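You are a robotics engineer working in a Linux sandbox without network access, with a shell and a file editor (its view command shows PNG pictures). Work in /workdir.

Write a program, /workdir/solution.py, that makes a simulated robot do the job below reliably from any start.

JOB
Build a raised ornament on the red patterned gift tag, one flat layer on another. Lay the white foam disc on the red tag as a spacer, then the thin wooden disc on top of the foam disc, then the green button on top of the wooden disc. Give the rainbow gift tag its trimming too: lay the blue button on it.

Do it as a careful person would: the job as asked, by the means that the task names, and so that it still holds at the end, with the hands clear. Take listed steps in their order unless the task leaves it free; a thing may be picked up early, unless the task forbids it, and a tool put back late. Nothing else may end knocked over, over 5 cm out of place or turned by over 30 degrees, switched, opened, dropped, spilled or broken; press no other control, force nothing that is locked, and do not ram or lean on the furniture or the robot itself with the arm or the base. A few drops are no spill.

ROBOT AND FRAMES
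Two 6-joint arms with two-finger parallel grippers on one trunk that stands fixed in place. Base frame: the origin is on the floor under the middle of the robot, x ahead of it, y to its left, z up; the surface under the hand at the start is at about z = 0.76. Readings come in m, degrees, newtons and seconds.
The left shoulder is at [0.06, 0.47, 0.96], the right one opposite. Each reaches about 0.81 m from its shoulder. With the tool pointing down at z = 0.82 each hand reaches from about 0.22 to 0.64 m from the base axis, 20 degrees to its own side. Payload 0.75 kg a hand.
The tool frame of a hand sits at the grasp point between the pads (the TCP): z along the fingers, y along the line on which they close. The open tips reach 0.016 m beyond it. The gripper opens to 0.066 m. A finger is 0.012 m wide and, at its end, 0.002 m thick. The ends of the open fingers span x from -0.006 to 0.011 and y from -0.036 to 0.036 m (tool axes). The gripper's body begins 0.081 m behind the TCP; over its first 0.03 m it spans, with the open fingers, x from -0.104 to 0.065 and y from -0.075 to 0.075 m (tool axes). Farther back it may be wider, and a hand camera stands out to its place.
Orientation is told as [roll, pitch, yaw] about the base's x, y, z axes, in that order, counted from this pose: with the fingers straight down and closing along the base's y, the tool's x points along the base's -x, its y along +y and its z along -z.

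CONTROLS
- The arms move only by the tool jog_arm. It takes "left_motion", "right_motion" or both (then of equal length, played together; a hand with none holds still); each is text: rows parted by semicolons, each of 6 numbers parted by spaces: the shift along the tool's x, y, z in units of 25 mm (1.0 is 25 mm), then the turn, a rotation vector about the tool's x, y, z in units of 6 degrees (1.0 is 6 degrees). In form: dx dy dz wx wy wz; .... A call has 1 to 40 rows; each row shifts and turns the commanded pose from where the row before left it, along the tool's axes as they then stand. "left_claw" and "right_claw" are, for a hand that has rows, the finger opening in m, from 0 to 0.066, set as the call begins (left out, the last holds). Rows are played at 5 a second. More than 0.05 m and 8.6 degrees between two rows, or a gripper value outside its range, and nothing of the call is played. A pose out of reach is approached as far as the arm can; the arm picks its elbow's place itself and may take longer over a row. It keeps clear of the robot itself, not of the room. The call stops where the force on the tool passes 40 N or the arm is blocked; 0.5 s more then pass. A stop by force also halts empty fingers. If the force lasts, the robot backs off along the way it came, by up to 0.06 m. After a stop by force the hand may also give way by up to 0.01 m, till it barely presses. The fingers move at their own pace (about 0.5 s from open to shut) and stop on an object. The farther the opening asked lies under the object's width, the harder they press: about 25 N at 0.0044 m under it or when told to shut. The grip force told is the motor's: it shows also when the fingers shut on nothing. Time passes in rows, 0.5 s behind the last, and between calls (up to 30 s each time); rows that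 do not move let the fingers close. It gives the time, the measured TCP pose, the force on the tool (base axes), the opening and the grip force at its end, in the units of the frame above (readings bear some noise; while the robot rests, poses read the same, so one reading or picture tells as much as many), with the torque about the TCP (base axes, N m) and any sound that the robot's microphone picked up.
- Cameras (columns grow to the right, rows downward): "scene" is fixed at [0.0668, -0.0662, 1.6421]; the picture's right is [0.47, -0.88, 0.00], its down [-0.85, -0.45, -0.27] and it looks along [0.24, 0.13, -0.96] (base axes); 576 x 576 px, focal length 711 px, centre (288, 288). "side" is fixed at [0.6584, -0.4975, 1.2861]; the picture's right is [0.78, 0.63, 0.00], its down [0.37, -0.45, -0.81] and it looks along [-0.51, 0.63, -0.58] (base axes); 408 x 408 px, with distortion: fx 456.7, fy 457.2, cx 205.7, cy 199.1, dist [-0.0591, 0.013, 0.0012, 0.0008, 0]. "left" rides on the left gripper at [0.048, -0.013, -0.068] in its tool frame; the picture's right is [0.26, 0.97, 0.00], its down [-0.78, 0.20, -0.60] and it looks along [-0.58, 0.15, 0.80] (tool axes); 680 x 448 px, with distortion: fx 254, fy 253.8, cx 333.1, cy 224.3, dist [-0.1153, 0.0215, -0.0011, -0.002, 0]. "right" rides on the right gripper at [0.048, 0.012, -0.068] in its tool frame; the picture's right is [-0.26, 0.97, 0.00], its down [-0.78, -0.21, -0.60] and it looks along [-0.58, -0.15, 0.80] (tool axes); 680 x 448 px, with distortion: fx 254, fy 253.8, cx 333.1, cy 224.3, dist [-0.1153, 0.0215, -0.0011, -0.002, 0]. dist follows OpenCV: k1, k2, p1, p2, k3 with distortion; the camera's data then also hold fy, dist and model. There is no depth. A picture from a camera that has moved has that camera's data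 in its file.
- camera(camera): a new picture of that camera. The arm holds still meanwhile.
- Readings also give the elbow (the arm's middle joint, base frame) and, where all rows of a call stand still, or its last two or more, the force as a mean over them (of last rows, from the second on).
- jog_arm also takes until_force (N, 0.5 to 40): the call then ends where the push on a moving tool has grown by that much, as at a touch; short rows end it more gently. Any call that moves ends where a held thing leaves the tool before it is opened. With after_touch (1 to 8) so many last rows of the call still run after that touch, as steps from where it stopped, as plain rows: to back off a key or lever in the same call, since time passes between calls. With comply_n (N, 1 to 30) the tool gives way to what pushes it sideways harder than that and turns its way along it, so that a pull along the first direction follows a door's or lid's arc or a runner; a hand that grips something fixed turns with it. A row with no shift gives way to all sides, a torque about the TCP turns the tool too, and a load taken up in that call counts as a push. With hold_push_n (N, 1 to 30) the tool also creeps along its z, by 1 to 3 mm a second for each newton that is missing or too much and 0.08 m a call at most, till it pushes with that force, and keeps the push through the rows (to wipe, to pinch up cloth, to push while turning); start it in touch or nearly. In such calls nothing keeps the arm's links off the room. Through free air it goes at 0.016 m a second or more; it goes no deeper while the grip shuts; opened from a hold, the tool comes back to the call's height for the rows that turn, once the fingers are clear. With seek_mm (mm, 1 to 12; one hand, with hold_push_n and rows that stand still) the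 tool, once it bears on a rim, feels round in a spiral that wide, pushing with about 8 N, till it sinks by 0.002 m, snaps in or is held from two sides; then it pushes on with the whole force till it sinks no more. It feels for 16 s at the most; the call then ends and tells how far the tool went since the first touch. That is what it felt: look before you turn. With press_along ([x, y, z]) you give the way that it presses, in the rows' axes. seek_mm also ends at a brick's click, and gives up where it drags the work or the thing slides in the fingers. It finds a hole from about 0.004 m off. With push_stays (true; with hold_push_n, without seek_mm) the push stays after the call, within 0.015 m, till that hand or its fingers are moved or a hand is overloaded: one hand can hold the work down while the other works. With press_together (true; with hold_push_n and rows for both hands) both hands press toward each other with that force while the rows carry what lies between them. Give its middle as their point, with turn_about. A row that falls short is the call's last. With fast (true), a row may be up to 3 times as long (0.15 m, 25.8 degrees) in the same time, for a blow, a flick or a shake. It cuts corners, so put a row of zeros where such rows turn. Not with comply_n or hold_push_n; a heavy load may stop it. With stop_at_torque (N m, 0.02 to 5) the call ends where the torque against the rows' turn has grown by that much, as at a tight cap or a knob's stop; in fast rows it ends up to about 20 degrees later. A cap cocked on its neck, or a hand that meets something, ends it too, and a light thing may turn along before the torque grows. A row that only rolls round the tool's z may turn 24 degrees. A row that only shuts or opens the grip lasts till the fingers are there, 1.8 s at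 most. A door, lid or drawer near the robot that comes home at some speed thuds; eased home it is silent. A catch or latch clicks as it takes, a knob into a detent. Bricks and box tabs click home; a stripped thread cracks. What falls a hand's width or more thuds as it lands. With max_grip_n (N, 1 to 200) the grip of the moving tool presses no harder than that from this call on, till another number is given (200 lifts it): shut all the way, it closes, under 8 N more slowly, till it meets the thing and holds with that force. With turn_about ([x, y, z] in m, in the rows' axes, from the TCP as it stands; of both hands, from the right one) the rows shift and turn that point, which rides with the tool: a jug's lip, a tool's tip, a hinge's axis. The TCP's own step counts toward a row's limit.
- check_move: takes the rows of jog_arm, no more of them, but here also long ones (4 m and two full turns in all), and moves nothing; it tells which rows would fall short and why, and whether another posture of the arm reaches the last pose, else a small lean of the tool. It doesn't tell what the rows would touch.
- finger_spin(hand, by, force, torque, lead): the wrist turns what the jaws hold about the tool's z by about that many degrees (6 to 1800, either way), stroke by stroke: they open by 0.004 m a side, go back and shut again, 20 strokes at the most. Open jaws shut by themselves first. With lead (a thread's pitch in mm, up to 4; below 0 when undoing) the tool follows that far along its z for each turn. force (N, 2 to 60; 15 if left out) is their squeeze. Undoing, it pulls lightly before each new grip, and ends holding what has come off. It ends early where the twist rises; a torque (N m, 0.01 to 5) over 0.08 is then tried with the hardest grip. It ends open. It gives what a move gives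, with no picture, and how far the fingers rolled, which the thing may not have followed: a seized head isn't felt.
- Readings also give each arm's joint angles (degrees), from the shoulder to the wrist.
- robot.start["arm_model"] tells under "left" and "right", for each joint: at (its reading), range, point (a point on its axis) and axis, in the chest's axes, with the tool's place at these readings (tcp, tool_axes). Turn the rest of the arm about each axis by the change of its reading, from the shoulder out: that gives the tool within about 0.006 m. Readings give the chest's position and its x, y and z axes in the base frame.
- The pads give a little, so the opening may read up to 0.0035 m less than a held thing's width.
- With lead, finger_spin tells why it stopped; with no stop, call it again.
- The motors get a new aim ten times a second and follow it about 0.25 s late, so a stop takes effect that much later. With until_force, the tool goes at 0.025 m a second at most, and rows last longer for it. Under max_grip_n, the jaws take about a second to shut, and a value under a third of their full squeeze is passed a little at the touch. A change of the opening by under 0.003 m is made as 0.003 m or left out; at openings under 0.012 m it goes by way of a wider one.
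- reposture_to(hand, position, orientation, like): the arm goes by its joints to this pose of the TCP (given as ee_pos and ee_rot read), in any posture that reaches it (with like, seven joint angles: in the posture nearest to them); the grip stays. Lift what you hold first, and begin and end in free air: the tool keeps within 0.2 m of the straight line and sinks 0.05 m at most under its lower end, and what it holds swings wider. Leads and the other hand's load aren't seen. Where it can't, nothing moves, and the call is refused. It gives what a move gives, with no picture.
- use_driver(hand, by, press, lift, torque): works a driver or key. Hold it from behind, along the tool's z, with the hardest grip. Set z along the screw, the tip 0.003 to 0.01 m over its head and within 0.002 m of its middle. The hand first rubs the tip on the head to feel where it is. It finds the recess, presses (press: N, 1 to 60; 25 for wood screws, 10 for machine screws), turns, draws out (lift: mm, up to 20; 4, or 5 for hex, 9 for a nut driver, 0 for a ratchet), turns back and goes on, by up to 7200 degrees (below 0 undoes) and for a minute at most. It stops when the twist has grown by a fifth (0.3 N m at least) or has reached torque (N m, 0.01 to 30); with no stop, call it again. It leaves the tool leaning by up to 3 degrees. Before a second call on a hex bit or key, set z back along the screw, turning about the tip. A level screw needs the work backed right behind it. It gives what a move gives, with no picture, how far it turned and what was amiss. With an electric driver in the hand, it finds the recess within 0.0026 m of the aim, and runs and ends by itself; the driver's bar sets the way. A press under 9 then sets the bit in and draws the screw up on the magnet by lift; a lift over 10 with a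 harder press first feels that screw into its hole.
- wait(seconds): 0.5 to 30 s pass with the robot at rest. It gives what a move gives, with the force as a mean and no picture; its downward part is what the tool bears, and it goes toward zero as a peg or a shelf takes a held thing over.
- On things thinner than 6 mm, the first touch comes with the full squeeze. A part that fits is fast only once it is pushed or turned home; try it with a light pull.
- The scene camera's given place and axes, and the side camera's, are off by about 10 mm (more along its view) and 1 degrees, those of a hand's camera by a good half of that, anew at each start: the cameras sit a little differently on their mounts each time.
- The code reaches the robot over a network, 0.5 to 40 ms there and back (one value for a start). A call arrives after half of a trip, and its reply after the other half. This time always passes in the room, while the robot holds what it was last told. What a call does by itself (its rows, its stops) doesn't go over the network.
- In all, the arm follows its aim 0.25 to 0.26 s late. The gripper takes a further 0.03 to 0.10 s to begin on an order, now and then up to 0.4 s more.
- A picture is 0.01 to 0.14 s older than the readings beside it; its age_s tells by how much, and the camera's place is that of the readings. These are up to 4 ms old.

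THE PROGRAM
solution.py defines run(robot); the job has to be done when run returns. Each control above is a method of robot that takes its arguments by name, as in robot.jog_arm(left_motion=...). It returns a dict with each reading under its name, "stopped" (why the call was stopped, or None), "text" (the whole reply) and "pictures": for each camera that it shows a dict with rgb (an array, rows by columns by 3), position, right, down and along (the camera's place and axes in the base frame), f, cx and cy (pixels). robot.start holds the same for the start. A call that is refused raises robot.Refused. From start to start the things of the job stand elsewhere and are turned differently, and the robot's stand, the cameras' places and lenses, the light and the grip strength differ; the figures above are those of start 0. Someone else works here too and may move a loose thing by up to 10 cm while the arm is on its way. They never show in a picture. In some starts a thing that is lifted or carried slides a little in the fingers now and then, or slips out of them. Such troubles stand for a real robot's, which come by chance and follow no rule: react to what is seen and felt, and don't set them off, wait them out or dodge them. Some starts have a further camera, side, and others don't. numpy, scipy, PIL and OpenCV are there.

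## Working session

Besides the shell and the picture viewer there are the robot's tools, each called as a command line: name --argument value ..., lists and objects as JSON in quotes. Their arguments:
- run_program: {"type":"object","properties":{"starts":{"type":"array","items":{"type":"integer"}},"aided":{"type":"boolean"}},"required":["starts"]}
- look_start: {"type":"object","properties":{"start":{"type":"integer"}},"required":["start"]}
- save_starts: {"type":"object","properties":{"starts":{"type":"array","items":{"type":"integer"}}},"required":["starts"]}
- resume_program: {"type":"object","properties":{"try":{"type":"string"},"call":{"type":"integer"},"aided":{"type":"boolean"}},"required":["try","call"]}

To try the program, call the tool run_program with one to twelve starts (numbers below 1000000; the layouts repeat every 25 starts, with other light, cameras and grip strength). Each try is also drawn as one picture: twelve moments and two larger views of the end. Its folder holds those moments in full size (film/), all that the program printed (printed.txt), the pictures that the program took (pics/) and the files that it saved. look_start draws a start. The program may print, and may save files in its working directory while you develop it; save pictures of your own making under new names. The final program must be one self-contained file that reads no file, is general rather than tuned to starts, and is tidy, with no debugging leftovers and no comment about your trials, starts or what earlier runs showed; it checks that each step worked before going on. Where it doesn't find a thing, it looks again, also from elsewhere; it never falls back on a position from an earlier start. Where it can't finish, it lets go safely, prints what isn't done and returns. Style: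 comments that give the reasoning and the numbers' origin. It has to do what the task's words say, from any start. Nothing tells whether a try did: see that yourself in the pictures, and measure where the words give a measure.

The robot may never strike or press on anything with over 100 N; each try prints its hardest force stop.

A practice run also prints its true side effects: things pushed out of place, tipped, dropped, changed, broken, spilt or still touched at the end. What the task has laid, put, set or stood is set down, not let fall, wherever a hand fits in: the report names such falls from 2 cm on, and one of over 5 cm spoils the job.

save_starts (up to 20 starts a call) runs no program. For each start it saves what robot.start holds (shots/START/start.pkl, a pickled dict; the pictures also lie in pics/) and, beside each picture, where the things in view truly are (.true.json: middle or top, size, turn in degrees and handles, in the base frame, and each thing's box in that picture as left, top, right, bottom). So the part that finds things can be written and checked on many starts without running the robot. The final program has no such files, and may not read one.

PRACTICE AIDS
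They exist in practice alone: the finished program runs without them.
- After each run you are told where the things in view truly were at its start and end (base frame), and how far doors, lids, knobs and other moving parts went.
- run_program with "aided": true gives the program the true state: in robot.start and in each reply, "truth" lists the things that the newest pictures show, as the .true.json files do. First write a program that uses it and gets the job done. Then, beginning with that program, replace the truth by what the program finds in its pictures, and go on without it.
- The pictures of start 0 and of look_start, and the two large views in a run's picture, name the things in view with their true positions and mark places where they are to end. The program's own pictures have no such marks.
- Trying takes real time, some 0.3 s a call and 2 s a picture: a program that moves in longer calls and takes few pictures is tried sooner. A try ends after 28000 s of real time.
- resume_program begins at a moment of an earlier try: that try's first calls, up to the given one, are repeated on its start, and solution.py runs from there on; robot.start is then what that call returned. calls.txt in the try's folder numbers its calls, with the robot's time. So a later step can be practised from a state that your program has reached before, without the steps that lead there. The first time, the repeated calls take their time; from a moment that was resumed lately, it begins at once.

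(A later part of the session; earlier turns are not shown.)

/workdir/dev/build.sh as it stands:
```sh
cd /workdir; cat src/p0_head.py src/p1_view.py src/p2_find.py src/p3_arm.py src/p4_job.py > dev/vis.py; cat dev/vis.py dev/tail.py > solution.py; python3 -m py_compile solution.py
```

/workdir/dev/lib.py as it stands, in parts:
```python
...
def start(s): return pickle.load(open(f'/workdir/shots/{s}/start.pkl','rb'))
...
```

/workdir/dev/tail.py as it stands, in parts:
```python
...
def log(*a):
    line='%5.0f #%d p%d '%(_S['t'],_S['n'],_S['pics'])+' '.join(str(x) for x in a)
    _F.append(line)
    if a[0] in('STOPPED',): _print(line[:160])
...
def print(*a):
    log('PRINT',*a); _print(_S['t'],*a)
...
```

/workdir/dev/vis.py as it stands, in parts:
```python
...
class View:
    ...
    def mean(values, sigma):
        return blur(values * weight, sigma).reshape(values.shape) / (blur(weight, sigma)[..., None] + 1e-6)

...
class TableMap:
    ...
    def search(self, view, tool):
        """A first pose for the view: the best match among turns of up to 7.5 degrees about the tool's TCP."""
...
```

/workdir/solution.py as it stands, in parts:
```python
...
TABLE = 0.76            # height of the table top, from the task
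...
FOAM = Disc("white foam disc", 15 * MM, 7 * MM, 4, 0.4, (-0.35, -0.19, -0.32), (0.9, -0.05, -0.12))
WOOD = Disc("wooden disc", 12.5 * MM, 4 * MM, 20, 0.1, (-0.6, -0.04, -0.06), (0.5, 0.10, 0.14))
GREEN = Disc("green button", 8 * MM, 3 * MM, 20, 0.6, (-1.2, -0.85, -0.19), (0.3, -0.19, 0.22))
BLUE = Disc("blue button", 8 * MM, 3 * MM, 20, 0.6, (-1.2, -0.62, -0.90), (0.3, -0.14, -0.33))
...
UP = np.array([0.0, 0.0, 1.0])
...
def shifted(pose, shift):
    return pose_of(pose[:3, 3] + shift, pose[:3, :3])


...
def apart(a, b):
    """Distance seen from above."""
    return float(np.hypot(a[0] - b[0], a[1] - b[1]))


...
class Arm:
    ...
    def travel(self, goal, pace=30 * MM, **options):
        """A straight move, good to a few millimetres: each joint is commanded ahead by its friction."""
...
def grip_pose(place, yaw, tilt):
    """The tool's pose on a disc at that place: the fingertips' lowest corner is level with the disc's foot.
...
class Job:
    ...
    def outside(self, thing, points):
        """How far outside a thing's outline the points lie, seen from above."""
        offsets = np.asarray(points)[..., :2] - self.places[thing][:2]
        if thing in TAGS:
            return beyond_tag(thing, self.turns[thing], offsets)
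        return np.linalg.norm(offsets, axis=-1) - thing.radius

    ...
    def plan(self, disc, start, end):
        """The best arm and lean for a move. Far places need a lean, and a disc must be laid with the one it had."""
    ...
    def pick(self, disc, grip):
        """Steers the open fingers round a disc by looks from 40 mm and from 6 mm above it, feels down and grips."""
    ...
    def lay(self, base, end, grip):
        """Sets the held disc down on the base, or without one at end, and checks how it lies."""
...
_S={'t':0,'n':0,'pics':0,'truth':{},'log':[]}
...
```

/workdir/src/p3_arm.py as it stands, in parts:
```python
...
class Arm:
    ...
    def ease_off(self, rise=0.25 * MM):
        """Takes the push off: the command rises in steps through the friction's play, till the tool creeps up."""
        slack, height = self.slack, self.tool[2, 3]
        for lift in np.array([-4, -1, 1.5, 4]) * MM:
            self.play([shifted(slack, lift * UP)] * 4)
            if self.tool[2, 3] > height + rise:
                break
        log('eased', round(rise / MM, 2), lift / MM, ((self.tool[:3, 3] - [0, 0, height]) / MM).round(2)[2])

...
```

```bash
cd /workdir; sed -i 's/for lift in np.array(\[-4, -1, 1.5, 4\]) \* MM:/for lift in np.array([-4, -1, 1.5, 4, 6.5]) * MM:/' src/p3_arm.py; grep -H "A move failed\|Not done" runs/*/printed.txt | sed -E 's/printed.txt:[0-9. ]*//; s/in row [0-9]+//; s/; the commanded.*//' | cut -c6-140; ls runs | wc -l
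```

```text
011_start5/Not done: the white foam disc doesn't lie on the red gift tag.
011_start5/Not done: the wooden disc doesn't lie on the white foam disc.
011_start5/Not done: the green button doesn't lie on the wooden disc.
011_start5/Not done: the blue button doesn't lie on the rainbow gift tag.
012_start20/A move failed: stopped  (left hand): the held thing left the tool
012_start5/A move failed: the white foam disc isn't found.
012_start5/A move failed: the white foam disc isn't found.
012_start5/A move failed: the white foam disc isn't found.
012_start5/A move failed: the white foam disc isn't found.
012_start5/A move failed: the white foam disc isn't found.
012_start5/A move failed: the white foam disc isn't found.
012_start5/A move failed: the white foam disc isn't found.
012_start5/A move failed: the white foam disc isn't found.
012_start5/A move failed: the white foam disc isn't found.
012_start5/A move failed: the white foam disc isn't found.
012_start5/A move failed: the white foam disc isn't found.
012_start5/Not done: the white foam disc doesn't lie on the red gift tag.
012_start5/Not done: the wooden disc doesn't lie on the white foam disc.
012_start5/Not done: the green button doesn't lie on the wooden disc.
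012_start5/Not done: the blue button doesn't lie on the rainbow gift tag.
012_start7/A move failed: the white foam disc isn't found.
012_start7/A move failed: the white foam disc isn't found.
012_start7/A move failed: the white foam disc isn't found.
012_start7/A move failed: the white foam disc isn't found.
012_start7/A move failed: the white foam disc isn't found.
012_start7/A move failed: the white foam disc isn't found.
012_start7/A move failed: the white foam disc isn't found.
012_start7/A move failed: the white foam disc isn't found.
012_start7/A move failed: the white foam disc isn't found.
012_start7/A move failed: the white foam disc isn't found.
012_start7/Not done: the white foam disc doesn't lie on the red gift tag.
012_start7/Not done: the wooden disc doesn't lie on the white foam disc.
012_start7/Not done: the green button doesn't lie on the wooden disc.
012_start7/Not done: the blue button doesn't lie on the rainbow gift tag.
014_start11/A move failed: stopped  (right hand): the held thing left the tool
015_start14/A move failed: injected slip.
015_start14/A move failed: injected slip.
015_start14/A move failed: injected slip.
015_start16/A move failed: the white foam disc isn't where it was seen.
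015_start16/A move failed: the wooden disc isn't where it was seen.
015_start16/A move failed: the blue button isn't where it was seen.
015_start17/A move failed: stopped  (right hand): the held thing left the tool
015_start17/A move failed: the wooden disc isn't in the fingers.
015_start17/A move failed: the wooden disc isn't in the fingers.
015_start20/A move failed: the green button isn't in the fingers.
015_start21/A move failed: injected slip.
015_start22/A move failed: injected slip.
015_start23/A move failed: injected slip.
015_start23/A move failed: injected slip.
015_start23/A move failed: stopped  (right hand): the held thing left the tool
015_start23/A move failed: injected slip.
015_start23/A move failed: stopped  (left hand): the held thing left the tool
015_start24/A move failed: injected slip.
015_start24/A move failed: injected slip.
015_start24/A move failed: stopped  (right hand): the held thing left the tool
016_start0/A move failed: the fingers came down on something beside the wooden disc.
016_start0/A move failed: the green button isn't in the fingers.
016_start0/A move failed: the arm doesn't get to its pose.
016_start0/A move failed: stopped  (right hand): the force on the tool passed its limit at 40 N (the readings are from after the stop) 
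016_start0/A move failed: stopped  (left hand): the force on the tool passed its limit at 40 N (the readings are from after the stop) (
016_start0/A move failed: the wooden disc has moved.
016_start0/A move failed: stopped  (left hand): the force on the tool passed its limit at 40 N (the readings are from after the stop)
016_start0/A move failed: the blue button isn't where it was seen.
016_start0/Not done: the blue button doesn't lie on the rainbow gift tag.
016_start1/A move failed: the arm doesn't get to its pose.
016_start1/A move failed: the arm doesn't get to its pose.
016_start1/A move failed: stopped  (left hand): the arm was blocked (arm near the robot's body)
016_start1/A move failed: the blue button isn't found.
016_start1/A move failed: the blue button isn't found.
016_start1/A move failed: the blue button isn't found.
016_start1/A move failed: the blue button isn't found.
016_start1/A move failed: the blue button isn't found.
016_start1/A move failed: the blue button isn't found.
016_start1/A move failed: the blue button isn't found.
016_start1/A move failed: the blue button isn't found.
016_start1/Not done: the blue button doesn't lie on the rainbow gift tag.
016_start20/A move failed: the wooden disc isn't in the fingers.
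016_start24/A move failed: injected slip.
016_start24/A move failed: injected slip.
017_start0/A move failed: the wooden disc isn't where it was seen.
017_start0/A move failed: the wooden disc isn't where it was seen.
017_start0/A move failed: the wooden disc has moved.
017_start0/A move failed: the wooden disc has moved.
017_start0/A move failed: the wooden disc isn't where it was seen.
017_start0/A move failed: the wooden disc isn't found.
017_start0/A move failed: stopped  (right hand): the held thing left the tool
017_start1/A move failed: the green button isn't in the fingers.
017_start37/A move failed: stopped  (right hand): the held thing left the tool
018_start0/A move failed: the wooden disc isn't in the fingers.
018_start0/A move failed: the green button isn't in the fingers.
018_start16/A move failed: the white foam disc isn't where it was seen.
018_start16/A move failed: the wooden disc isn't where it was seen.
018_start21/A move failed: injected slip.
019_start1152/A move failed: the white foam disc isn't where it was seen.
019_start1152/A move failed: the white foam disc isn't where it was seen.
019_start1152/A move failed: stopped  (left hand): the held thing left the tool
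019_start344/A move failed: stopped  (left hand): the held thing left the tool
019_start647/A move failed: stopped  (left hand): the held thing left the tool
019_start748/A move failed: stopped  (right hand): the held thing left the tool
019_start950/A move failed: the white foam disc isn't where it was seen.
019_start950/A move failed: the white foam disc isn't where it was seen.
019_start950/A move failed: the white foam disc isn't where it was seen.
019_start950/A move failed: the white foam disc isn't where it was seen.
019_start950/A move failed: the white foam disc isn't where it was seen.
019_start950/A move failed: the white foam disc isn't where it was seen.
019_start950/A move failed: the white foam disc isn't where it was seen.
019_start950/A move failed: the white foam disc isn't where it was seen.
019_start950/A move failed: the white foam disc isn't where it was seen.
019_start950/A move failed: the white foam disc isn't where it was seen.
019_start950/A move failed: the white foam disc isn't where it was seen.
019_start950/A move failed: the white foam disc isn't where it was seen.
019_start950/Not done: the white foam disc doesn't lie on the red gift tag.
019_start950/Not done: the wooden disc doesn't lie on the white foam disc.
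019_start950/Not done: the green button doesn't lie on the wooden disc.
019_start950/Not done: the blue button doesn't lie on the rainbow gift tag.
021_start6407/A move failed: stopped  (right hand): the held thing left the tool
021_start6407/A move failed: stopped  (right hand): the held thing left the tool
021_start6407/A move failed: stopped  (right hand): the held thing left the tool
021_start6407/A move failed: stopped  (right hand): the held thing left the tool
021_start8609/A move failed: the right arm is far off its pose.
021_start8609/A move failed: the right arm is far off its pose.
021_start8609/A move failed: the right arm is far off its pose.
021_start8609/A move failed: the right arm is far off its pose.
021_start8609/A move failed: the right arm is far off its pose.
021_start8609/A move failed: the right arm is far off its pose.
021_start8609/A move failed: the right arm is far off its pose.
021_start8609/A move failed: the right arm is far off its pose.
021_start8609/A move failed: the right arm is far off its pose.
021_start8609/A move failed: the right arm is far off its pose.
021_start8609/A move failed: the right arm is far off its pose.
021_start8609/A move failed: the right arm is far off its pose.
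021_start8609/A move failed: the right arm is far off its pose.
021_start8609/A move failed: the right arm is far off its pose.
021_start8609/Not done: the wooden disc isn't seen to be laid on the white foam disc.
021_start8609/Not done: the green button isn't seen to be laid on the wooden disc.
021_start8609/Not done: the blue button isn't seen to be laid on the rainbow gift tag.
028_start30217/A move failed: stopped  (left hand): the held thing left the tool
028_start30520/A move failed: stopped  (right hand): the held thing left the tool
101
```

```bash
cd /workdir; python3 - <<'P'
import glob,re,numpy as np
n=0
for f in sorted(glob.glob('runs/0*/log.txt')):
    last={};held=set();cur=None;any_=False
    for l in open(f):
        m=re.search(r' plan (\w+)',l)
        if m: cur={'white':'foam','wooden':'wood'}.get(m.group(1),m.group(1))
        if ' grip ' in l: held.add(cur)
        m=re.search(r'TRUE (\w+) \((.*?)\)',l)
        if m:
            any_=True
            p=np.array(eval(m.group(2)));k=m.group(1)
            if k in last and k not in held and np.linalg.norm(p-last[k])>0.008: print(f,l.strip(),last[k])
            last[k]=p
    n+=any_
print(n,'aided logs')
P
```

```text
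runs/011_start5/log.txt 15 #9 p4    TRUE rainbow (0.275, 0.23, 0.761) 0 -67.0 [0.31  0.173 0.761]
76 aided logs
```

```bash
cd /workdir; cat > dev/faults2.py <<'P'


# ======== dev faults (aided only)
_RED={9:(0.28,-0.07),18:(0.335,-0.14),19:(0.318,0.008),23:(0.369,-0.123)}
_done=set()
def _once(*k):
    if k in _done: return False
    _done.add(k); log('FAULT',*[getattr(x,'name',x) for x in k]); return True
def _layout(robot):
    tr=robot.start['truth']; tr=tr if isinstance(tr,list) else tr['things']
    c=[t['centre'] for t in tr if t['name']=='red gift tag']
    for k,v in _RED.items():
        if c and apart(v,c[0])<0.002: return k
_do=Job.do
def _d(s,disc,base):
    L=_S['L']
    if L==9 and disc is WOOD and _once('trunk'):
        arm=s.arms[1]
        arm.travel(shifted(grip_pose(np.array([0.205,-0.04,TABLE]),2.7,0),0.1*UP))
        arm.travel(shifted(grip_pose(np.array([0.19,-0.04,TABLE]),2.7,0),0.04*UP))
        log('no trouble')
    if L in(18,19) and _once('near',disc):
        ys=np.linspace(-0.25,0.25,26);spots=np.c_[np.full(26,0.218),ys,np.full(26,TABLE)]
        room=np.min([s.outside(o,spots) for o in s.places],axis=0)
        spot=spots[np.argmin(abs(ys-(0.05 if L==18 else -0.12))+(room<0.03))]
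        g=s.plan(disc,s.places[disc],spot);log('plan',disc.name,spot,g.cost,np.degrees(g[2:]))
        if g.cost<np.inf:
            s.pick(disc,g);s.lay(None,spot,g);return
    if L==23 and _once('far',disc):
        spot=np.array([0.545,{FOAM:-0.12,WOOD:0.0,GREEN:-0.06,BLUE:0.08}[disc],TABLE])
        g=s.plan(disc,s.places[disc],spot);log('plan',disc.name,spot,g.cost,np.degrees(g[2:]))
        if g.cost<np.inf:
            s.pick(disc,g);s.lay(None,spot,g);return
    _do(s,disc,base)
Job.do=_d
_run2=run
def run(robot):
    _S['L']=_layout(robot); log('layout',_S['L'])
    _run2(robot)
P
sh dev/build.sh; cat dev/faults2.py >> solution.py; python3 -m py_compile solution.py
```

```text
(no output)
```

run_program --starts '[9,18,19,23]' --aided true

```text
start 9: the program ran to its end; ended at 297 s after 181 calls; force stops 0; side effects: none; picture: runs/029_start9/film.png
truly, at the start (base frame, m): spare dauber foam middle [0.404, -0.002, 0.763], turned -83.0 degrees; red gift tag middle [0.28, -0.07, 0.76], turned 69.0 degrees; wooden disc middle [0.462, 0.026, 0.762], turned -99.0 degrees; green button middle [0.429, -0.122, 0.761], turned -144.0 degrees; blue button middle [0.429, 0.182, 0.761], turned 20.0 degrees; rainbow gift tag middle [0.286, 0.106, 0.761], turned 154.0 degrees; green blank tag middle [0.555, 0.412, 0.76], turned -96.0 degrees; gem picker pen middle [0.562, -0.309, 0.765], turned 83.0 degrees; tweezer leg middle [0.571, -0.363, 0.764], turned to -0.0 degrees (shut 0.0, open 5.0); white blank tag middle [0.705, 0.218, 0.76], turned -87.0 degrees; steel tweezers middle [0.562, -0.367, 0.764], turned 177.0 degrees; cream blank tag middle [0.7, 0.292, 0.76], turned -94.0 degrees; craft mat middle [0.665, -0.05, 0.761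], turned -90.0 degrees; clear mounting tape middle [0.726, 0.149, 0.765], turned -90.0 degrees; glue cap middle [0.665, -0.29, 0.77], turned -90.0 degrees; brown blank tag middle [0.708, 0.368, 0.76], turned -88.0 degrees
truly, at the end (base frame, m): spare dauber foam middle [0.28, -0.066, 0.764], turned -95.0 degrees; red gift tag middle [0.28, -0.07, 0.76], turned 69.0 degrees; wooden disc middle [0.28, -0.065, 0.769], turned -119.0 degrees; green button middle [0.28, -0.065, 0.773], turned -127.0 degrees; blue button middle [0.286, 0.108, 0.764], turned 0.0 degrees; rainbow gift tag middle [0.286, 0.106, 0.761], turned 154.0 degrees; steel tweezers middle [0.562, -0.367, 0.764], turned 177.0 degrees; tweezer leg middle [0.571, -0.363, 0.764], turned to -0.0 degrees (shut 0.0, open 5.0); gem picker pen middle [0.562, -0.309, 0.765], turned 83.0 degrees; gold gem box lid middle [0.673, -0.425, 0.776], turned to -0.0 degrees (shut 0.0, open 150.0); gold gem box middle [0.675, -0.425, 0.768], turned -104.0 degrees; glue cap middle [0.665, -0.29, 0.77], turned -90.0 degrees; triangular gem tray middle [0.735, -0.343, 0.764], turned -78.0 degrees; silver gem box lid middle [0.743, -0.428, 0.776], turned to -0.0 degrees (shut 0.0, open 150.0); silver gem box middle [0.745, -0.428, 0.768], turned -84.0 degrees; embossing folder lid middle [0.589, -0.754, 0.798], turned to -0.0 degrees (shut 0.0, open 115.0)
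truly, parts that move: tweezer leg turns from 0 (shut) to 5 (open) degrees: -0 at the start, -0 to -0 on the way, -0 at the end; gold gem box lid turns from 0 (shut) to 150 (open) degrees: -0 at the start, -0 to -0 on the way, -0 at the end; silver gem box lid turns from 0 (shut) to 150 (open) degrees: -0 at the start, -0 to -0 on the way, -0 at the end; embossing folder lid turns from 0 (shut) to 115 (open) degrees: -0 at the start, -0 to -0 on the way, -0 at the end
129.5 A move failed: the right arm can't reach its pose.
cpu 44 s

start 18: the program ran to its end; ended at 528 s after 337 calls; force stops 0; side effects: none; picture: runs/029_start18/film.png
truly, at the start (base frame, m): spare dauber foam middle [0.464, -0.089, 0.763], turned -5.0 degrees; red gift tag middle [0.335, -0.14, 0.76], turned -56.0 degrees; wooden disc middle [0.371, -0.036, 0.762], turned -72.0 degrees; green button middle [0.404, -0.046, 0.761], turned -93.0 degrees; blue button middle [0.404, 0.031, 0.761], turned -27.0 degrees; rainbow gift tag middle [0.363, 0.135, 0.761], turned -6.0 degrees; gem picker pen middle [0.561, -0.31, 0.765], turned 83.0 degrees; tweezer leg middle [0.571, -0.363, 0.764], turned to -0.0 degrees (shut 0.0, open 5.0); steel tweezers middle [0.562, -0.368, 0.764], turned 177.0 degrees; glue cap middle [0.665, -0.29, 0.77], turned -90.0 degrees; craft mat middle [0.665, -0.05, 0.761], turned -90.0 degrees; gold glitter word middle [0.72, -0.2, 0.763], turned -90.0 degrees; craft glue bottle middle [0.724, -0.08, 0.774], turned -90.0 degrees
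truly, at the end (base frame, m): spare dauber foam middle [0.334, -0.143, 0.764], turned -3.0 degrees; red gift tag middle [0.336, -0.14, 0.76], turned -56.0 degrees; wooden disc middle [0.333, -0.143, 0.769], turned -76.0 degrees; green button middle [0.332, -0.143, 0.773], turned -85.0 degrees; blue button middle [0.361, 0.136, 0.764], turned 5.0 degrees; rainbow gift tag middle [0.363, 0.135, 0.761], turned -6.0 degrees; green blank tag middle [0.555, 0.412, 0.76], turned -96.0 degrees; blue blank tag middle [0.56, 0.488, 0.76], turned -85.0 degrees; steel tweezers middle [0.562, -0.368, 0.764], turned 177.0 degrees; tweezer leg middle [0.571, -0.363, 0.764], turned to -0.0 degrees (shut 0.0, open 5.0); gem picker pen middle [0.561, -0.31, 0.765], turned 83.0 degrees; gold gem box lid middle [0.673, -0.425, 0.776], turned to -0.0 degrees (shut 0.0, open 150.0); embossing heat tool middle [0.559, 0.687, 0.787], turned -82.0 degrees; gold gem box middle [0.675, -0.425, 0.768], turned -104.0 degrees; pink ink pad lid middle [0.685, 0.46, 0.774], turned -86.0 degrees; pink ink pad middle [0.685, 0.46, 0.767], turned -86.0 degrees
truly, parts that move: tweezer leg turns from 0 (shut) to 5 (open) degrees: -0 at the start, -0 to -0 on the way, -0 at the end; gold gem box lid turns from 0 (shut) to 150 (open) degrees: -0 at the start, -0 to -0 on the way, -0 at the end; silver gem box lid turns from 0 (shut) to 150 (open) degrees: -0 at the start, -0 to -0 on the way, -0 at the end
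  144 #78 p17 STOPPED stopped in row 1 (right hand): the held thing left the tool; the commanded pose is now the measured one
143.6 A move failed: stopped in row 1 (right hand): the held thing left the tool; the commanded pose is now the measured one.
365.4 A move failed: the green button has moved.
cpu 65 s

start 19: the program ran to its end; ended at 695 s after 297 calls; force stops 0; side effects: pink foam on the floor; pink foam was dropped, not set down; picture: runs/029_start19/film.png
truly, at the start (base frame, m): spare dauber foam middle [0.442, -0.15, 0.763], turned 23.0 degrees; red gift tag middle [0.318, 0.008, 0.76], turned 4.0 degrees; wooden disc middle [0.441, -0.077, 0.762], turned 33.0 degrees; green button middle [0.497, 0.044, 0.761], turned -83.0 degrees; blue button middle [0.444, 0.056, 0.761], turned -34.0 degrees; rainbow gift tag middle [0.457, 0.197, 0.761], turned 176.0 degrees; gem picker pen middle [0.611, -0.26, 0.765], turned 83.0 degrees; tweezer leg middle [0.621, -0.313, 0.764], turned to -0.0 degrees (shut 0.0, open 5.0); steel tweezers middle [0.612, -0.318, 0.764], turned 177.0 degrees; glue cap middle [0.715, -0.24, 0.77], turned -90.0 degrees
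truly, at the end (base frame, m): spare dauber foam middle [0.22, -0.136, 0.003], turned -8.0 degrees; red gift tag middle [0.318, 0.008, 0.76], turned 4.0 degrees; wooden disc middle [0.441, -0.077, 0.762], turned 33.0 degrees; green button middle [0.497, 0.044, 0.761], turned -83.0 degrees; blue button middle [0.444, 0.056, 0.761], turned -34.0 degrees; rainbow gift tag middle [0.457, 0.197, 0.761], turned 176.0 degrees; green blank tag middle [0.605, 0.462, 0.76], turned -96.0 degrees; steel tweezers middle [0.612, -0.318, 0.764], turned 177.0 degrees; tweezer leg middle [0.621, -0.313, 0.764], turned to -0.0 degrees (shut 0.0, open 5.0); gem picker pen middle [0.611, -0.26, 0.765], turned 83.0 degrees; gold gem box lid middle [0.723, -0.375, 0.776], turned to -0.0 degrees (shut 0.0, open 150.0); gold gem box middle [0.725, -0.375, 0.768], turned -104.0 degrees; embossing folder lid middle [0.639, -0.704, 0.798], turned to -0.0 degrees (shut 0.0, open 115.0); press bed middle [0.64, -0.705, 0.791], slid to 0.0 (shut 0.0, open 0.21); brown blank tag middle [0.758, 0.418, 0.76], turned -88.0 degrees; cream blank tag middle [0.75, 0.342, 0.76], turned -94.0 degrees
truly, parts that move: tweezer leg turns from 0 (shut) to 5 (open) degrees: -0 at the start, -0 to -0 on the way, -0 at the end; gold gem box lid turns from 0 (shut) to 150 (open) degrees: -0 at the start, -0 to -0 on the way, -0 at the end; embossing folder lid turns from 0 (shut) to 115 (open) degrees: -0 at the start, -0 to -0 on the way, -0 at the end; press bed slides from 0 (shut) to 210 (open) mm: 0 at the start, 0 to 0 on the way, 0 at the end
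153.1 A move failed: the white foam disc isn't found.
194.8 A move failed: the white foam disc isn't found.
236.3 A move failed: the white foam disc isn't found.
278.1 A move failed: the white foam disc isn't found.
319.9 A move failed: the white foam disc isn't found.
361.5 A move failed: the white foam disc isn't found.
403.0 A move failed: the white foam disc isn't found.
444.8 A move failed: the white foam disc isn't found.
486.3 A move failed: the white foam disc isn't found.
528.1 A move failed: the white foam disc isn't found.
569.9 A move failed: the white foam disc isn't found.
611.7 A move failed: the white foam disc isn't found.
653.1 A move failed: the white foam disc isn't found.
694.5 A move failed: the white foam disc isn't found.
694.5 Not done: the white foam disc isn't seen to be laid on the red gift tag.
694.5 Not done: the wooden disc isn't seen to be laid on the white foam disc.
694.5 Not done: the green button isn't seen to be laid on the wooden disc.
694.5 Not done: the blue button isn't seen to be laid on the rainbow gift tag.
cpu 157 s

start 23: the program ran to its end; ended at 574 s after 363 calls; force stops 0; side effects: none; picture: runs/029_start23/film.png
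truly, at the start (base frame, m): spare dauber foam middle [0.501, -0.118, 0.763], turned 6.0 degrees; red gift tag middle [0.369, -0.123, 0.76], turned -73.0 degrees; wooden disc middle [0.417, -0.033, 0.762], turned -138.0 degrees; green button middle [0.482, -0.214, 0.761], turned -97.0 degrees; blue button middle [0.396, 0.116, 0.761], turned -81.0 degrees; rainbow gift tag middle [0.45, 0.235, 0.761], turned -30.0 degrees; gem picker pen middle [0.611, -0.26, 0.765], turned 83.0 degrees; tweezer leg middle [0.621, -0.313, 0.764], turned to -0.0 degrees (shut 0.0, open 5.0); steel tweezers middle [0.612, -0.318, 0.764], turned 177.0 degrees
truly, at the end (base frame, m): spare dauber foam middle [0.355, -0.12, 0.764], turned 10.0 degrees; red gift tag middle [0.367, -0.12, 0.76], turned -72.0 degrees; wooden disc middle [0.343, -0.115, 0.769], turned -114.0 degrees; green button middle [0.415, -0.111, 0.762], turned -104.0 degrees; blue button middle [0.396, 0.116, 0.761], turned -81.0 degrees; rainbow gift tag middle [0.45, 0.235, 0.761], turned -30.0 degrees; green blank tag middle [0.605, 0.462, 0.76], turned -96.0 degrees; blue blank tag middle [0.61, 0.538, 0.76], turned -85.0 degrees; steel tweezers middle [0.612, -0.318, 0.764], turned 177.0 degrees; tweezer leg middle [0.621, -0.313, 0.764], turned to -0.0 degrees (shut 0.0, open 5.0); gem picker pen middle [0.611, -0.26, 0.765], turned 83.0 degrees; gold gem box lid middle [0.723, -0.375, 0.776], turned to -0.0 degrees (shut 0.0, open 150.0); gold gem box middle [0.725, -0.375, 0.768], turned -104.0 degrees; embossing folder lid middle [0.639, -0.704, 0.798], turned to -0.0 degrees (shut 0.0, open 115.0); pink ink pad lid middle [0.735, 0.51, 0.774], turned -86.0 degrees; press bed middle [0.64, -0.705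, 0.791], slid to 0.0 (shut 0.0, open 0.21)
truly, parts that move: tweezer leg turns from 0 (shut) to 5 (open) degrees: -0 at the start, -0 to -0 on the way, -0 at the end; gold gem box lid turns from 0 (shut) to 150 (open) degrees: -0 at the start, -0 to -0 on the way, -0 at the end; embossing folder lid turns from 0 (shut) to 115 (open) degrees: -0 at the start, -0 to -0 on the way, -0 at the end; press bed slides from 0 (shut) to 210 (open) mm: 0 at the start, 0 to 0 on the way, 0 at the end
  289 #186 p33 STOPPED stopped in row 4 (right hand): the held thing left the tool; the commanded pose is now the measured one
289.4 A move failed: stopped in row 4 (right hand): the held thing left the tool; the commanded pose is now the measured one.
  320 #207 p36 STOPPED stopped in row 6 (right hand): the held thing left the tool; the commanded pose is now the measured one
320.5 A move failed: stopped in row 6 (right hand): the held thing left the tool; the commanded pose is now the measured one.
  356 #231 p40 STOPPED stopped in row 11 (right hand): the held thing left the tool; the commanded pose is now the measured one
356.2 A move failed: stopped in row 11 (right hand): the held thing left the tool; the commanded pose is now the measured one.
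384.3 A move failed: the green button isn't in the fingers.
411.6 A move failed: the green button isn't in the fingers.
447.3 A move failed: the green button isn't in the fingers.
515.5 A move failed: the wooden disc isn't in the fingers.
541.0 A move failed: the wooden disc isn't in the fingers.
564.8 A move failed: the wooden disc isn't in the fingers.
573.7 Not done: the wooden disc isn't seen to be laid on the white foam disc.
573.7 Not done: the green button isn't seen to be laid on the wooden disc.
573.7 Not done: the blue button isn't seen to be laid on the rainbow gift tag.
cpu 73 s
```

```bash
cd /workdir; grep -hE "lowered|plan|LAID|TRUE|off |PRINT|grip|felt|FAULT|held|measure|sight" runs/029_start23/log.txt | awk '$1>245' | grep -v "None 0.0" | cut -c1-130 | head -170
```

```text
  247 #155 p28    TRUE wood (0.365, -0.124, 0.787) 1 -138.0
  247 #155 p28 measure wooden disc [ 0.3677 -0.1241  0.7833] [1.2 0.8 0. ] 0.8
  247 #155 p28 held [ 6.5 -0.1 18.5]
  247 #155 p28 measure white foam disc [ 0.3706 -0.1241  0.7604] [1.5 0.5 0. ] 0.85
  255 #162 p28 lowered False [ 0.4 -0.3  0.1 -0.2 -0.1 -0.1]
  255 #163 p29    TRUE wood (0.368, -0.125, 0.77) 0 -138.0
  255 #163 p29 measure wooden disc [ 0.3705 -0.1248  0.767 ] [ 0.  -0.3  0. ] 0.78
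  255 #163 p29 held [ 6.6 -0.3 18.4]
  255 #163 p29 off [-0.1 -0.7 -0.4]
  258 #166 p30    TRUE wood (0.367, -0.125, 0.769) 0 -138.0
  258 #166 p30 measure wooden disc [ 0.3685 -0.1253  0.7674] [-2.  -0.5  0. ] 0.78
  258 #166 p30 measure white foam disc [ 0.3701 -0.1244  0.7604] [-0.5 -0.3  0. ] 0.89
  258 #166 p30 LAID wooden disc [-1.6 -1.   7. ]
  265 #169 p31 sight blue button [0.398 0.116 0.76 ] 0.98
  265 #169 p31 sight green button [ 0.484 -0.214  0.76 ] 0.79
  265 #169 p31 sight wooden disc [ 0.3685 -0.1253  0.7674] 0.94
  265 #169 p31 sight white foam disc [ 0.371  -0.1236  0.7604] 0.98
  265 #169 p31 FAULT far green button
  265 #169 p31 plan green button [ 0.545 -0.06   0.76 ] 2.8690456727589524 [16.     31.1185 40.2088]
  272 #172 p32 measure green button [ 0.4842 -0.2148  0.76  ] [0.2 0.3 0. ] 0.87
  276 #175 p33 measure green button [ 0.4845 -0.215   0.76  ] [ 0.2 -0.3  0. ] 0.86
  279 #179 p33 felt True 0.24 [-0.6  0.2  0.2  0.   0.3 -0.2] bias 0.83
  281 #180 p33 grip 0.0146 [-0.2 -0.5  0.5 -0.   0.3 -0.2] [ 6.   0.  18.4]
  289 #186 p33 STOPPED stopped in row 4 (right hand): the held thing left the tool; the commanded pose is now the measured one
  289 #186 p33 PRINT A move failed: stopped in row 4 (right hand): the held thing left the tool; the commanded pose is now the mea
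  297 #191 p34    TRUE green (0.479, -0.217, 0.761) 0 -104.0
  297 #191 p34 sight blue button [0.398 0.116 0.76 ] 0.97
  297 #191 p34 sight green button [ 0.4815 -0.217   0.76  ] 0.79
  297 #191 p34 sight wooden disc [ 0.3685 -0.1253  0.7674] 0.94
  297 #191 p34 sight white foam disc [ 0.3705 -0.1241  0.7604] 0.98
  297 #191 p34 plan green button right 0.0 [ 0.     30.9698 48.1684] wooden disc
  305 #194 p35 measure green button [ 0.4815 -0.2178  0.76  ] [0.  0.3 0. ] 0.88
  309 #197 p36 measure green button [ 0.4817 -0.2178  0.76  ] [0.2 0.  0. ] 0.88
  313 #202 p36 felt True 0.13 [ 0.2 -1.3  0.1 -0.1 -0.3 -0. ] bias 1.08
  314 #203 p36 grip 0.0146 [-0.9  0.9 -0.2 -0.  -0.2 -0.1] [ 3.6 -0.  16.9]
  320 #207 p36 STOPPED stopped in row 6 (right hand): the held thing left the tool; the commanded pose is now the measured one
  320 #207 p36 PRINT A move failed: stopped in row 6 (right hand): the held thing left the tool; the commanded pose is now the mea
  328 #212 p37    TRUE green (0.453, -0.202, 0.761) 0 -100.0
  328 #212 p37 sight blue button [0.398 0.116 0.76 ] 0.98
  328 #212 p37 sight green button [ 0.455 -0.203  0.76 ] 0.8
  328 #212 p37 sight wooden disc [ 0.3685 -0.1253  0.7674] 0.94
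  328 #212 p37 sight white foam disc [ 0.3705 -0.1241  0.7604] 0.98
  328 #212 p37 plan green button right 0.0 [ 0.     34.0535 48.1684] wooden disc
  336 #215 p38 measure green button [ 0.455  -0.2027  0.76  ] [0.  0.3 0. ] 0.87
  338 #217 p39 measure green button [ 0.455  -0.2027  0.76  ] [0. 0. 0.] 0.87
  342 #220 p40 measure green button [ 0.455  -0.2027  0.76  ] [0. 0. 0.] 0.87
  346 #225 p40 felt True -0.21 [-0.  -0.3 -0.2 -0.4  0.3  0.3] bias 1.14
  348 #226 p40 grip 0.0146 [-1.4  1.9 -0.3 -0.2  0.3  0.2] [ 3.7 -0.  16.9]
  356 #231 p40 STOPPED stopped in row 11 (right hand): the held thing left the tool; the commanded pose is now the measured one
  356 #231 p40 PRINT A move failed: stopped in row 11 (right hand): the held thing left the tool; the commanded pose is now the me
  366 #236 p41    TRUE green (0.371, -0.13, 0.773) 0 -88.0
  366 #236 p41 sight blue button [0.398 0.116 0.76 ] 0.98
  366 #236 p41 sight green button [ 0.373 -0.132  0.76 ] 0.93
  366 #236 p41 sight wooden disc [ 0.3685 -0.1243  0.7674] 0.39
  366 #236 p41 sight wooden disc [ 0.369  -0.1255  0.7674] 0.56
  366 #236 p41 sight white foam disc [ 0.3708 -0.1238  0.7604] 1.0
  366 #236 p41 plan green button right 0.7 [  0.     107.3243  48.1684] wooden disc
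  375 #239 p42 measure green button [ 0.3733 -0.1297  0.7714] [0.  0.5 0. ] 0.82
  379 #242 p43 measure green button [ 0.373  -0.1302  0.7714] [-0.2 -0.5  0. ] 0.8
  383 #246 p43 felt False 0.35 [-0.8  0.   0.3 -0.1 -0.2 -0.1] bias 1.08
  384 #247 p43 grip 0.0 [-0.8  0.2  0.4  0.  -0.2 -0.1] [ 4.4 -0.  17.5]
  384 #247 p43 PRINT A move failed: the green button isn't in the fingers.
  395 #252 p44    TRUE green (0.373, -0.13, 0.773) 0 -90.0
  395 #252 p44 sight blue button [0.398 0.116 0.76 ] 0.98
  395 #252 p44 sight green button [ 0.375  -0.1302  0.7714] 0.94
  395 #252 p44 sight wooden disc [ 0.3685 -0.1263  0.7674] 0.44
  395 #252 p44 sight white foam disc [ 0.3708 -0.1241  0.7604] 0.95
  395 #252 p44 plan green button right 0.6 [  0.     107.3471  48.1684] wooden disc
  404 #255 p45 measure green button [ 0.3745 -0.1302  0.7714] [-0.5  0.   0. ] 0.82
  407 #257 p46 measure green button [ 0.3743 -0.1302  0.7714] [-0.2  0.   0. ] 0.8
  410 #261 p46 felt False 1.23 [ 0.2 -0.7  1.2 -0.2 -0.2 -0.2] bias 1.08
  412 #262 p46 grip 0.0 [ 0.1 -0.6  1.2 -0.2 -0.2 -0.2] [ 3.3 -0.  18.3]
  412 #262 p46 PRINT A move failed: the green button isn't in the fingers.
  422 #267 p47    TRUE green (0.372, -0.13, 0.773) 0 -90.0
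  422 #267 p47 sight blue button [0.398 0.116 0.76 ] 0.97
  422 #267 p47 sight green button [ 0.3753 -0.1302  0.7714] 0.93
  422 #267 p47 sight wooden disc [ 0.3695 -0.1233  0.7674] 0.4
  422 #267 p47 sight wooden disc [ 0.3695 -0.126   0.7674] 0.54
  422 #267 p47 sight white foam disc [ 0.3705 -0.1241  0.7604] 0.96
  422 #267 p47 plan green button right 0.8 [  0.     122.2332  48.1684] wooden disc
  433 #270 p48 measure green button [ 0.3738 -0.1305  0.7714] [-0.5  0.8  0. ] 0.85
  437 #273 p49 measure green button [ 0.3745 -0.1302  0.7714] [0.7 0.3 0. ] 0.86
  442 #277 p50 measure green button [ 0.3748 -0.1302  0.7714] [0.2 0.  0. ] 0.86
  446 #281 p50 felt False 0.07 [-0.1  0.9  0.1  0.   0.6  0.1] bias 1.08
  447 #282 p50 grip 0.0006 [-0.4  1.2  0.2  0.   0.7  0. ] [ 5.3 -0.  17.2]
  447 #282 p50 PRINT A move failed: the green button isn't in the fingers.
  458 #287 p51    TRUE foam (0.364, -0.125, 0.764) 0 9.0
  458 #287 p51    TRUE wood (0.391, -0.112, 0.762) 0 -140.0
  458 #287 p51    TRUE green (0.416, -0.114, 0.762) 0 -104.0
  458 #287 p51 sight blue button [0.398 0.116 0.76 ] 0.98
  458 #287 p51 sight green button [ 0.418 -0.114  0.76 ] 1.0
  458 #287 p51 sight wooden disc [ 0.393 -0.112  0.76 ] 1.0
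  458 #287 p51 sight white foam disc [ 0.3661 -0.1244  0.7604] 0.98
  458 #287 p51 plan wooden disc right 0.2 [ 0.     32.0768 48.4695] white foam disc
  467 #290 p52 measure wooden disc [ 0.3925 -0.1124  0.7604] [-0.5  0.5  0. ] 0.88
  470 #293 p53 measure wooden disc [ 0.3915 -0.1129  0.7604] [-1.  -0.5  0. ] 0.88
  476 #300 p53 felt True -1.87 [ 0.5  0.4 -1.9  0.4 -1.1  0.3] bias 1.08
  477 #301 p53 grip 0.0238 [ 1.3 -0.4 -1.8  0.3 -1.2  0.2] [ 5.1  0.  16.1]
  486 #308 p54    TRUE foam (0.363, -0.122, 0.764) 0 9.0
  486 #308 p54    TRUE red (0.367, -0.12, 0.76) 0 -72.0
  486 #308 p54    TRUE wood (0.365, -0.123, 0.784) 1 -123.0
  486 #308 p54    TRUE green (0.415, -0.111, 0.762) 0 -104.0
  486 #308 p54 measure wooden disc [ 0.3679 -0.1271  0.7801] [0.7 0.5 0. ] 0.8
  486 #308 p54 held [ 4.2 -0.2 16.1]
  486 #308 p54 measure white foam disc [ 0.3656 -0.1259  0.7604] [-0.5 -1.5  0. ] 0.9
  491 #313 p54 lowered False [-0.4 -0.7  0.7 -0.1  0.1  0.2]
  491 #314 p55    TRUE wood (0.363, -0.123, 0.771) 1 -123.0
  491 #314 p55 measure wooden disc [ 0.3656 -0.1264  0.7679] [-0.2  0.3  0. ] 0.78
  491 #314 p55 held [ 4.2  0.1 16.1]
  491 #314 p55 off [-0.  -0.5  0.5]
  494 #317 p56    TRUE wood (0.362, -0.123, 0.769) 0 -123.0
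  494 #317 p56 measure wooden disc [ 0.3659 -0.1271  0.7674] [ 0.2 -0.8  0. ] 0.74
  494 #317 p56 measure white foam disc [ 0.3661 -0.1261  0.7604] [ 0.5 -0.3  0. ] 0.9
  494 #317 p56 LAID wooden disc [-0.3 -1.   7. ]
  501 #320 p57 sight blue button [0.398 0.116 0.76 ] 0.98
  501 #320 p57 sight green button [ 0.417  -0.1109  0.7604] 1.0
  501 #320 p57 sight wooden disc [ 0.3639 -0.1251  0.7674] 0.91
  501 #320 p57 sight white foam disc [ 0.3649 -0.1219  0.7604] 0.95
  501 #320 p57 plan wooden disc right 0.2 [ 0.     70.766  48.7913] white foam disc
  509 #323 p58 measure wooden disc [ 0.3639 -0.1239  0.7674] [0.  0.3 0. ] 0.72
  511 #325 p59 measure wooden disc [ 0.3641 -0.1236  0.7674] [0.2 0.3 0. ] 0.76
  514 #328 p59 felt False 1.42 [ 0.4  0.5  1.4 -0.2 -0.  -0.4] bias 1.0
  516 #329 p59 grip 0.0 [ 0.8  0.7  1.2 -0.2 -0.2 -0.6] [ 4.8  0.  18.2]
  516 #329 p59 PRINT A move failed: the wooden disc isn't in the fingers.
  525 #334 p60    TRUE foam (0.355, -0.12, 0.764) 0 9.0
  525 #334 p60    TRUE wood (0.348, -0.119, 0.769) 0 -120.0
  525 #334 p60 sight blue button [0.398 0.116 0.76 ] 0.98
  525 #334 p60 sight green button [ 0.417  -0.1119  0.7604] 1.0
  525 #334 p60 sight wooden disc [ 0.348 -0.121  0.76 ] 0.92
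  525 #334 p60 sight white foam disc [ 0.357  -0.1199  0.76  ] 0.57
  525 #334 p60 plan wooden disc right 0.3 [ 0.     20.5202 49.6902] white foam disc
  533 #337 p61 measure wooden disc [ 0.3491 -0.1197  0.7674] [0.7 0.3 0. ] 0.82
  536 #339 p62 measure wooden disc [ 0.3481 -0.1199  0.7674] [-1.  -0.3  0. ] 0.83
  539 #343 p62 felt False 0.51 [ 0.9 -0.8  0.5 -0.1 -1.   0.3] bias 1.0
  541 #344 p62 grip 0.0 [ 0.9 -0.8  0.5 -0.  -0.9  0.2] [ 4.8  0.  17.4]
  541 #344 p62 PRINT A move failed: the wooden disc isn't in the fingers.
  550 #349 p63    TRUE wood (0.343, -0.115, 0.769) 0 -114.0
  550 #349 p63 sight blue button [0.398 0.116 0.76 ] 0.97
  550 #349 p63 sight green button [ 0.417  -0.1109  0.7604] 1.0
  550 #349 p63 sight wooden disc [ 0.3441 -0.1169  0.7674] 0.93
  550 #349 p63 sight white foam disc [ 0.358  -0.1199  0.7604] 0.6
  550 #349 p63 plan wooden disc right 0.5 [ 0.     -1.3238 49.6902] white foam disc
  558 #352 p64 measure wooden disc [ 0.3446 -0.1154  0.7674] [ 0.5 -0.5  0. ] 0.84
  560 #354 p65 measure wooden disc [ 0.3439 -0.1157  0.7674] [-0.7 -0.3  0. ] 0.84
  563 #357 p65 felt False 1.84 [ 0.7 -1.1  1.8 -0.2 -0.7 -0.2] bias 1.0
  565 #358 p65 grip 0.0 [ 0.7 -1.1  1.8 -0.2 -0.7 -0.2] [ 5.   0.  18.8]
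  565 #358 p65 PRINT A move failed: the wooden disc isn't in the fingers.
  574 #363 p66 sight blue button [0.398 0.116 0.76 ] 0.98
  574 #363 p66 sight green button [ 0.417  -0.1109  0.7604] 1.0
  574 #363 p66 sight wooden disc [ 0.3439 -0.1167  0.7674] 0.93
  574 #363 p66 sight white foam disc [ 0.358  -0.1199  0.7604] 0.6
  574 #363 p66 PRINT Not done: the wooden disc isn't seen to be laid on the white foam disc.
  574 #363 p66 PRINT Not done: the green button isn't seen to be laid on the wooden disc.
  574 #363 p66 PRINT Not done: the blue button isn't seen to be laid on the rainbow gift tag.
```

```bash
cd /workdir; python3 - <<'P'
import glob,re,numpy as np,collections
K={'white':'foam','wooden':'wood','green':'green','blue':'blue'}
E=collections.defaultdict(list);F=[]
for f in sorted(glob.glob('runs/0*/log.txt')):
    if f[5:8]<'020': continue
    T={};S={}
    for l in open(f):
        m=re.search(r'TRUE (\w+) \((.*?)\)',l)
        if m: T[m.group(1)]=np.array(eval(m.group(2)))
        if 'locate red' in l: S={}
        m=re.search(r'sight (\w+) .*\[(.*)\] ([\d.]+)',l)
        if m and float(m.group(3))>0.4:
            k=K[m.group(1)];S[k]=np.array(m.group(2).split(),float)
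            if k=='foam':
                for a,b in(('wood','foam'),('green','wood')):
                    if a in S and b in S and a in T and b in T and S[a][2]>0.765:
                        E[a].append(((S[a]-S[b])-(T[a]-T[b]))[:2]*1000)
        m=re.search(r'felt True (\S+) .* bias (\S+)',l)
        if m: F.append(float(m.group(1)))
for k,v in E.items():
    v=np.array(v);print(k,len(v),v.mean(0).round(1),v.std(0).round(1),np.percentile(np.hypot(*v.T),[50,90,100]).round(1))
print(len(F),np.percentile(F,[0,2,10,50,90,98,100]))
P
```

```text
wood 101 [ 0.1 -0.1] [1.  0.8] [0.9 2.1 2.8]
green 61 [ 0.1 -0.3] [0.5 1. ] [0.7 1.7 3.1]
131 [-2.38 -1.31 -0.6   0.15  0.97  1.45  3.28]
```

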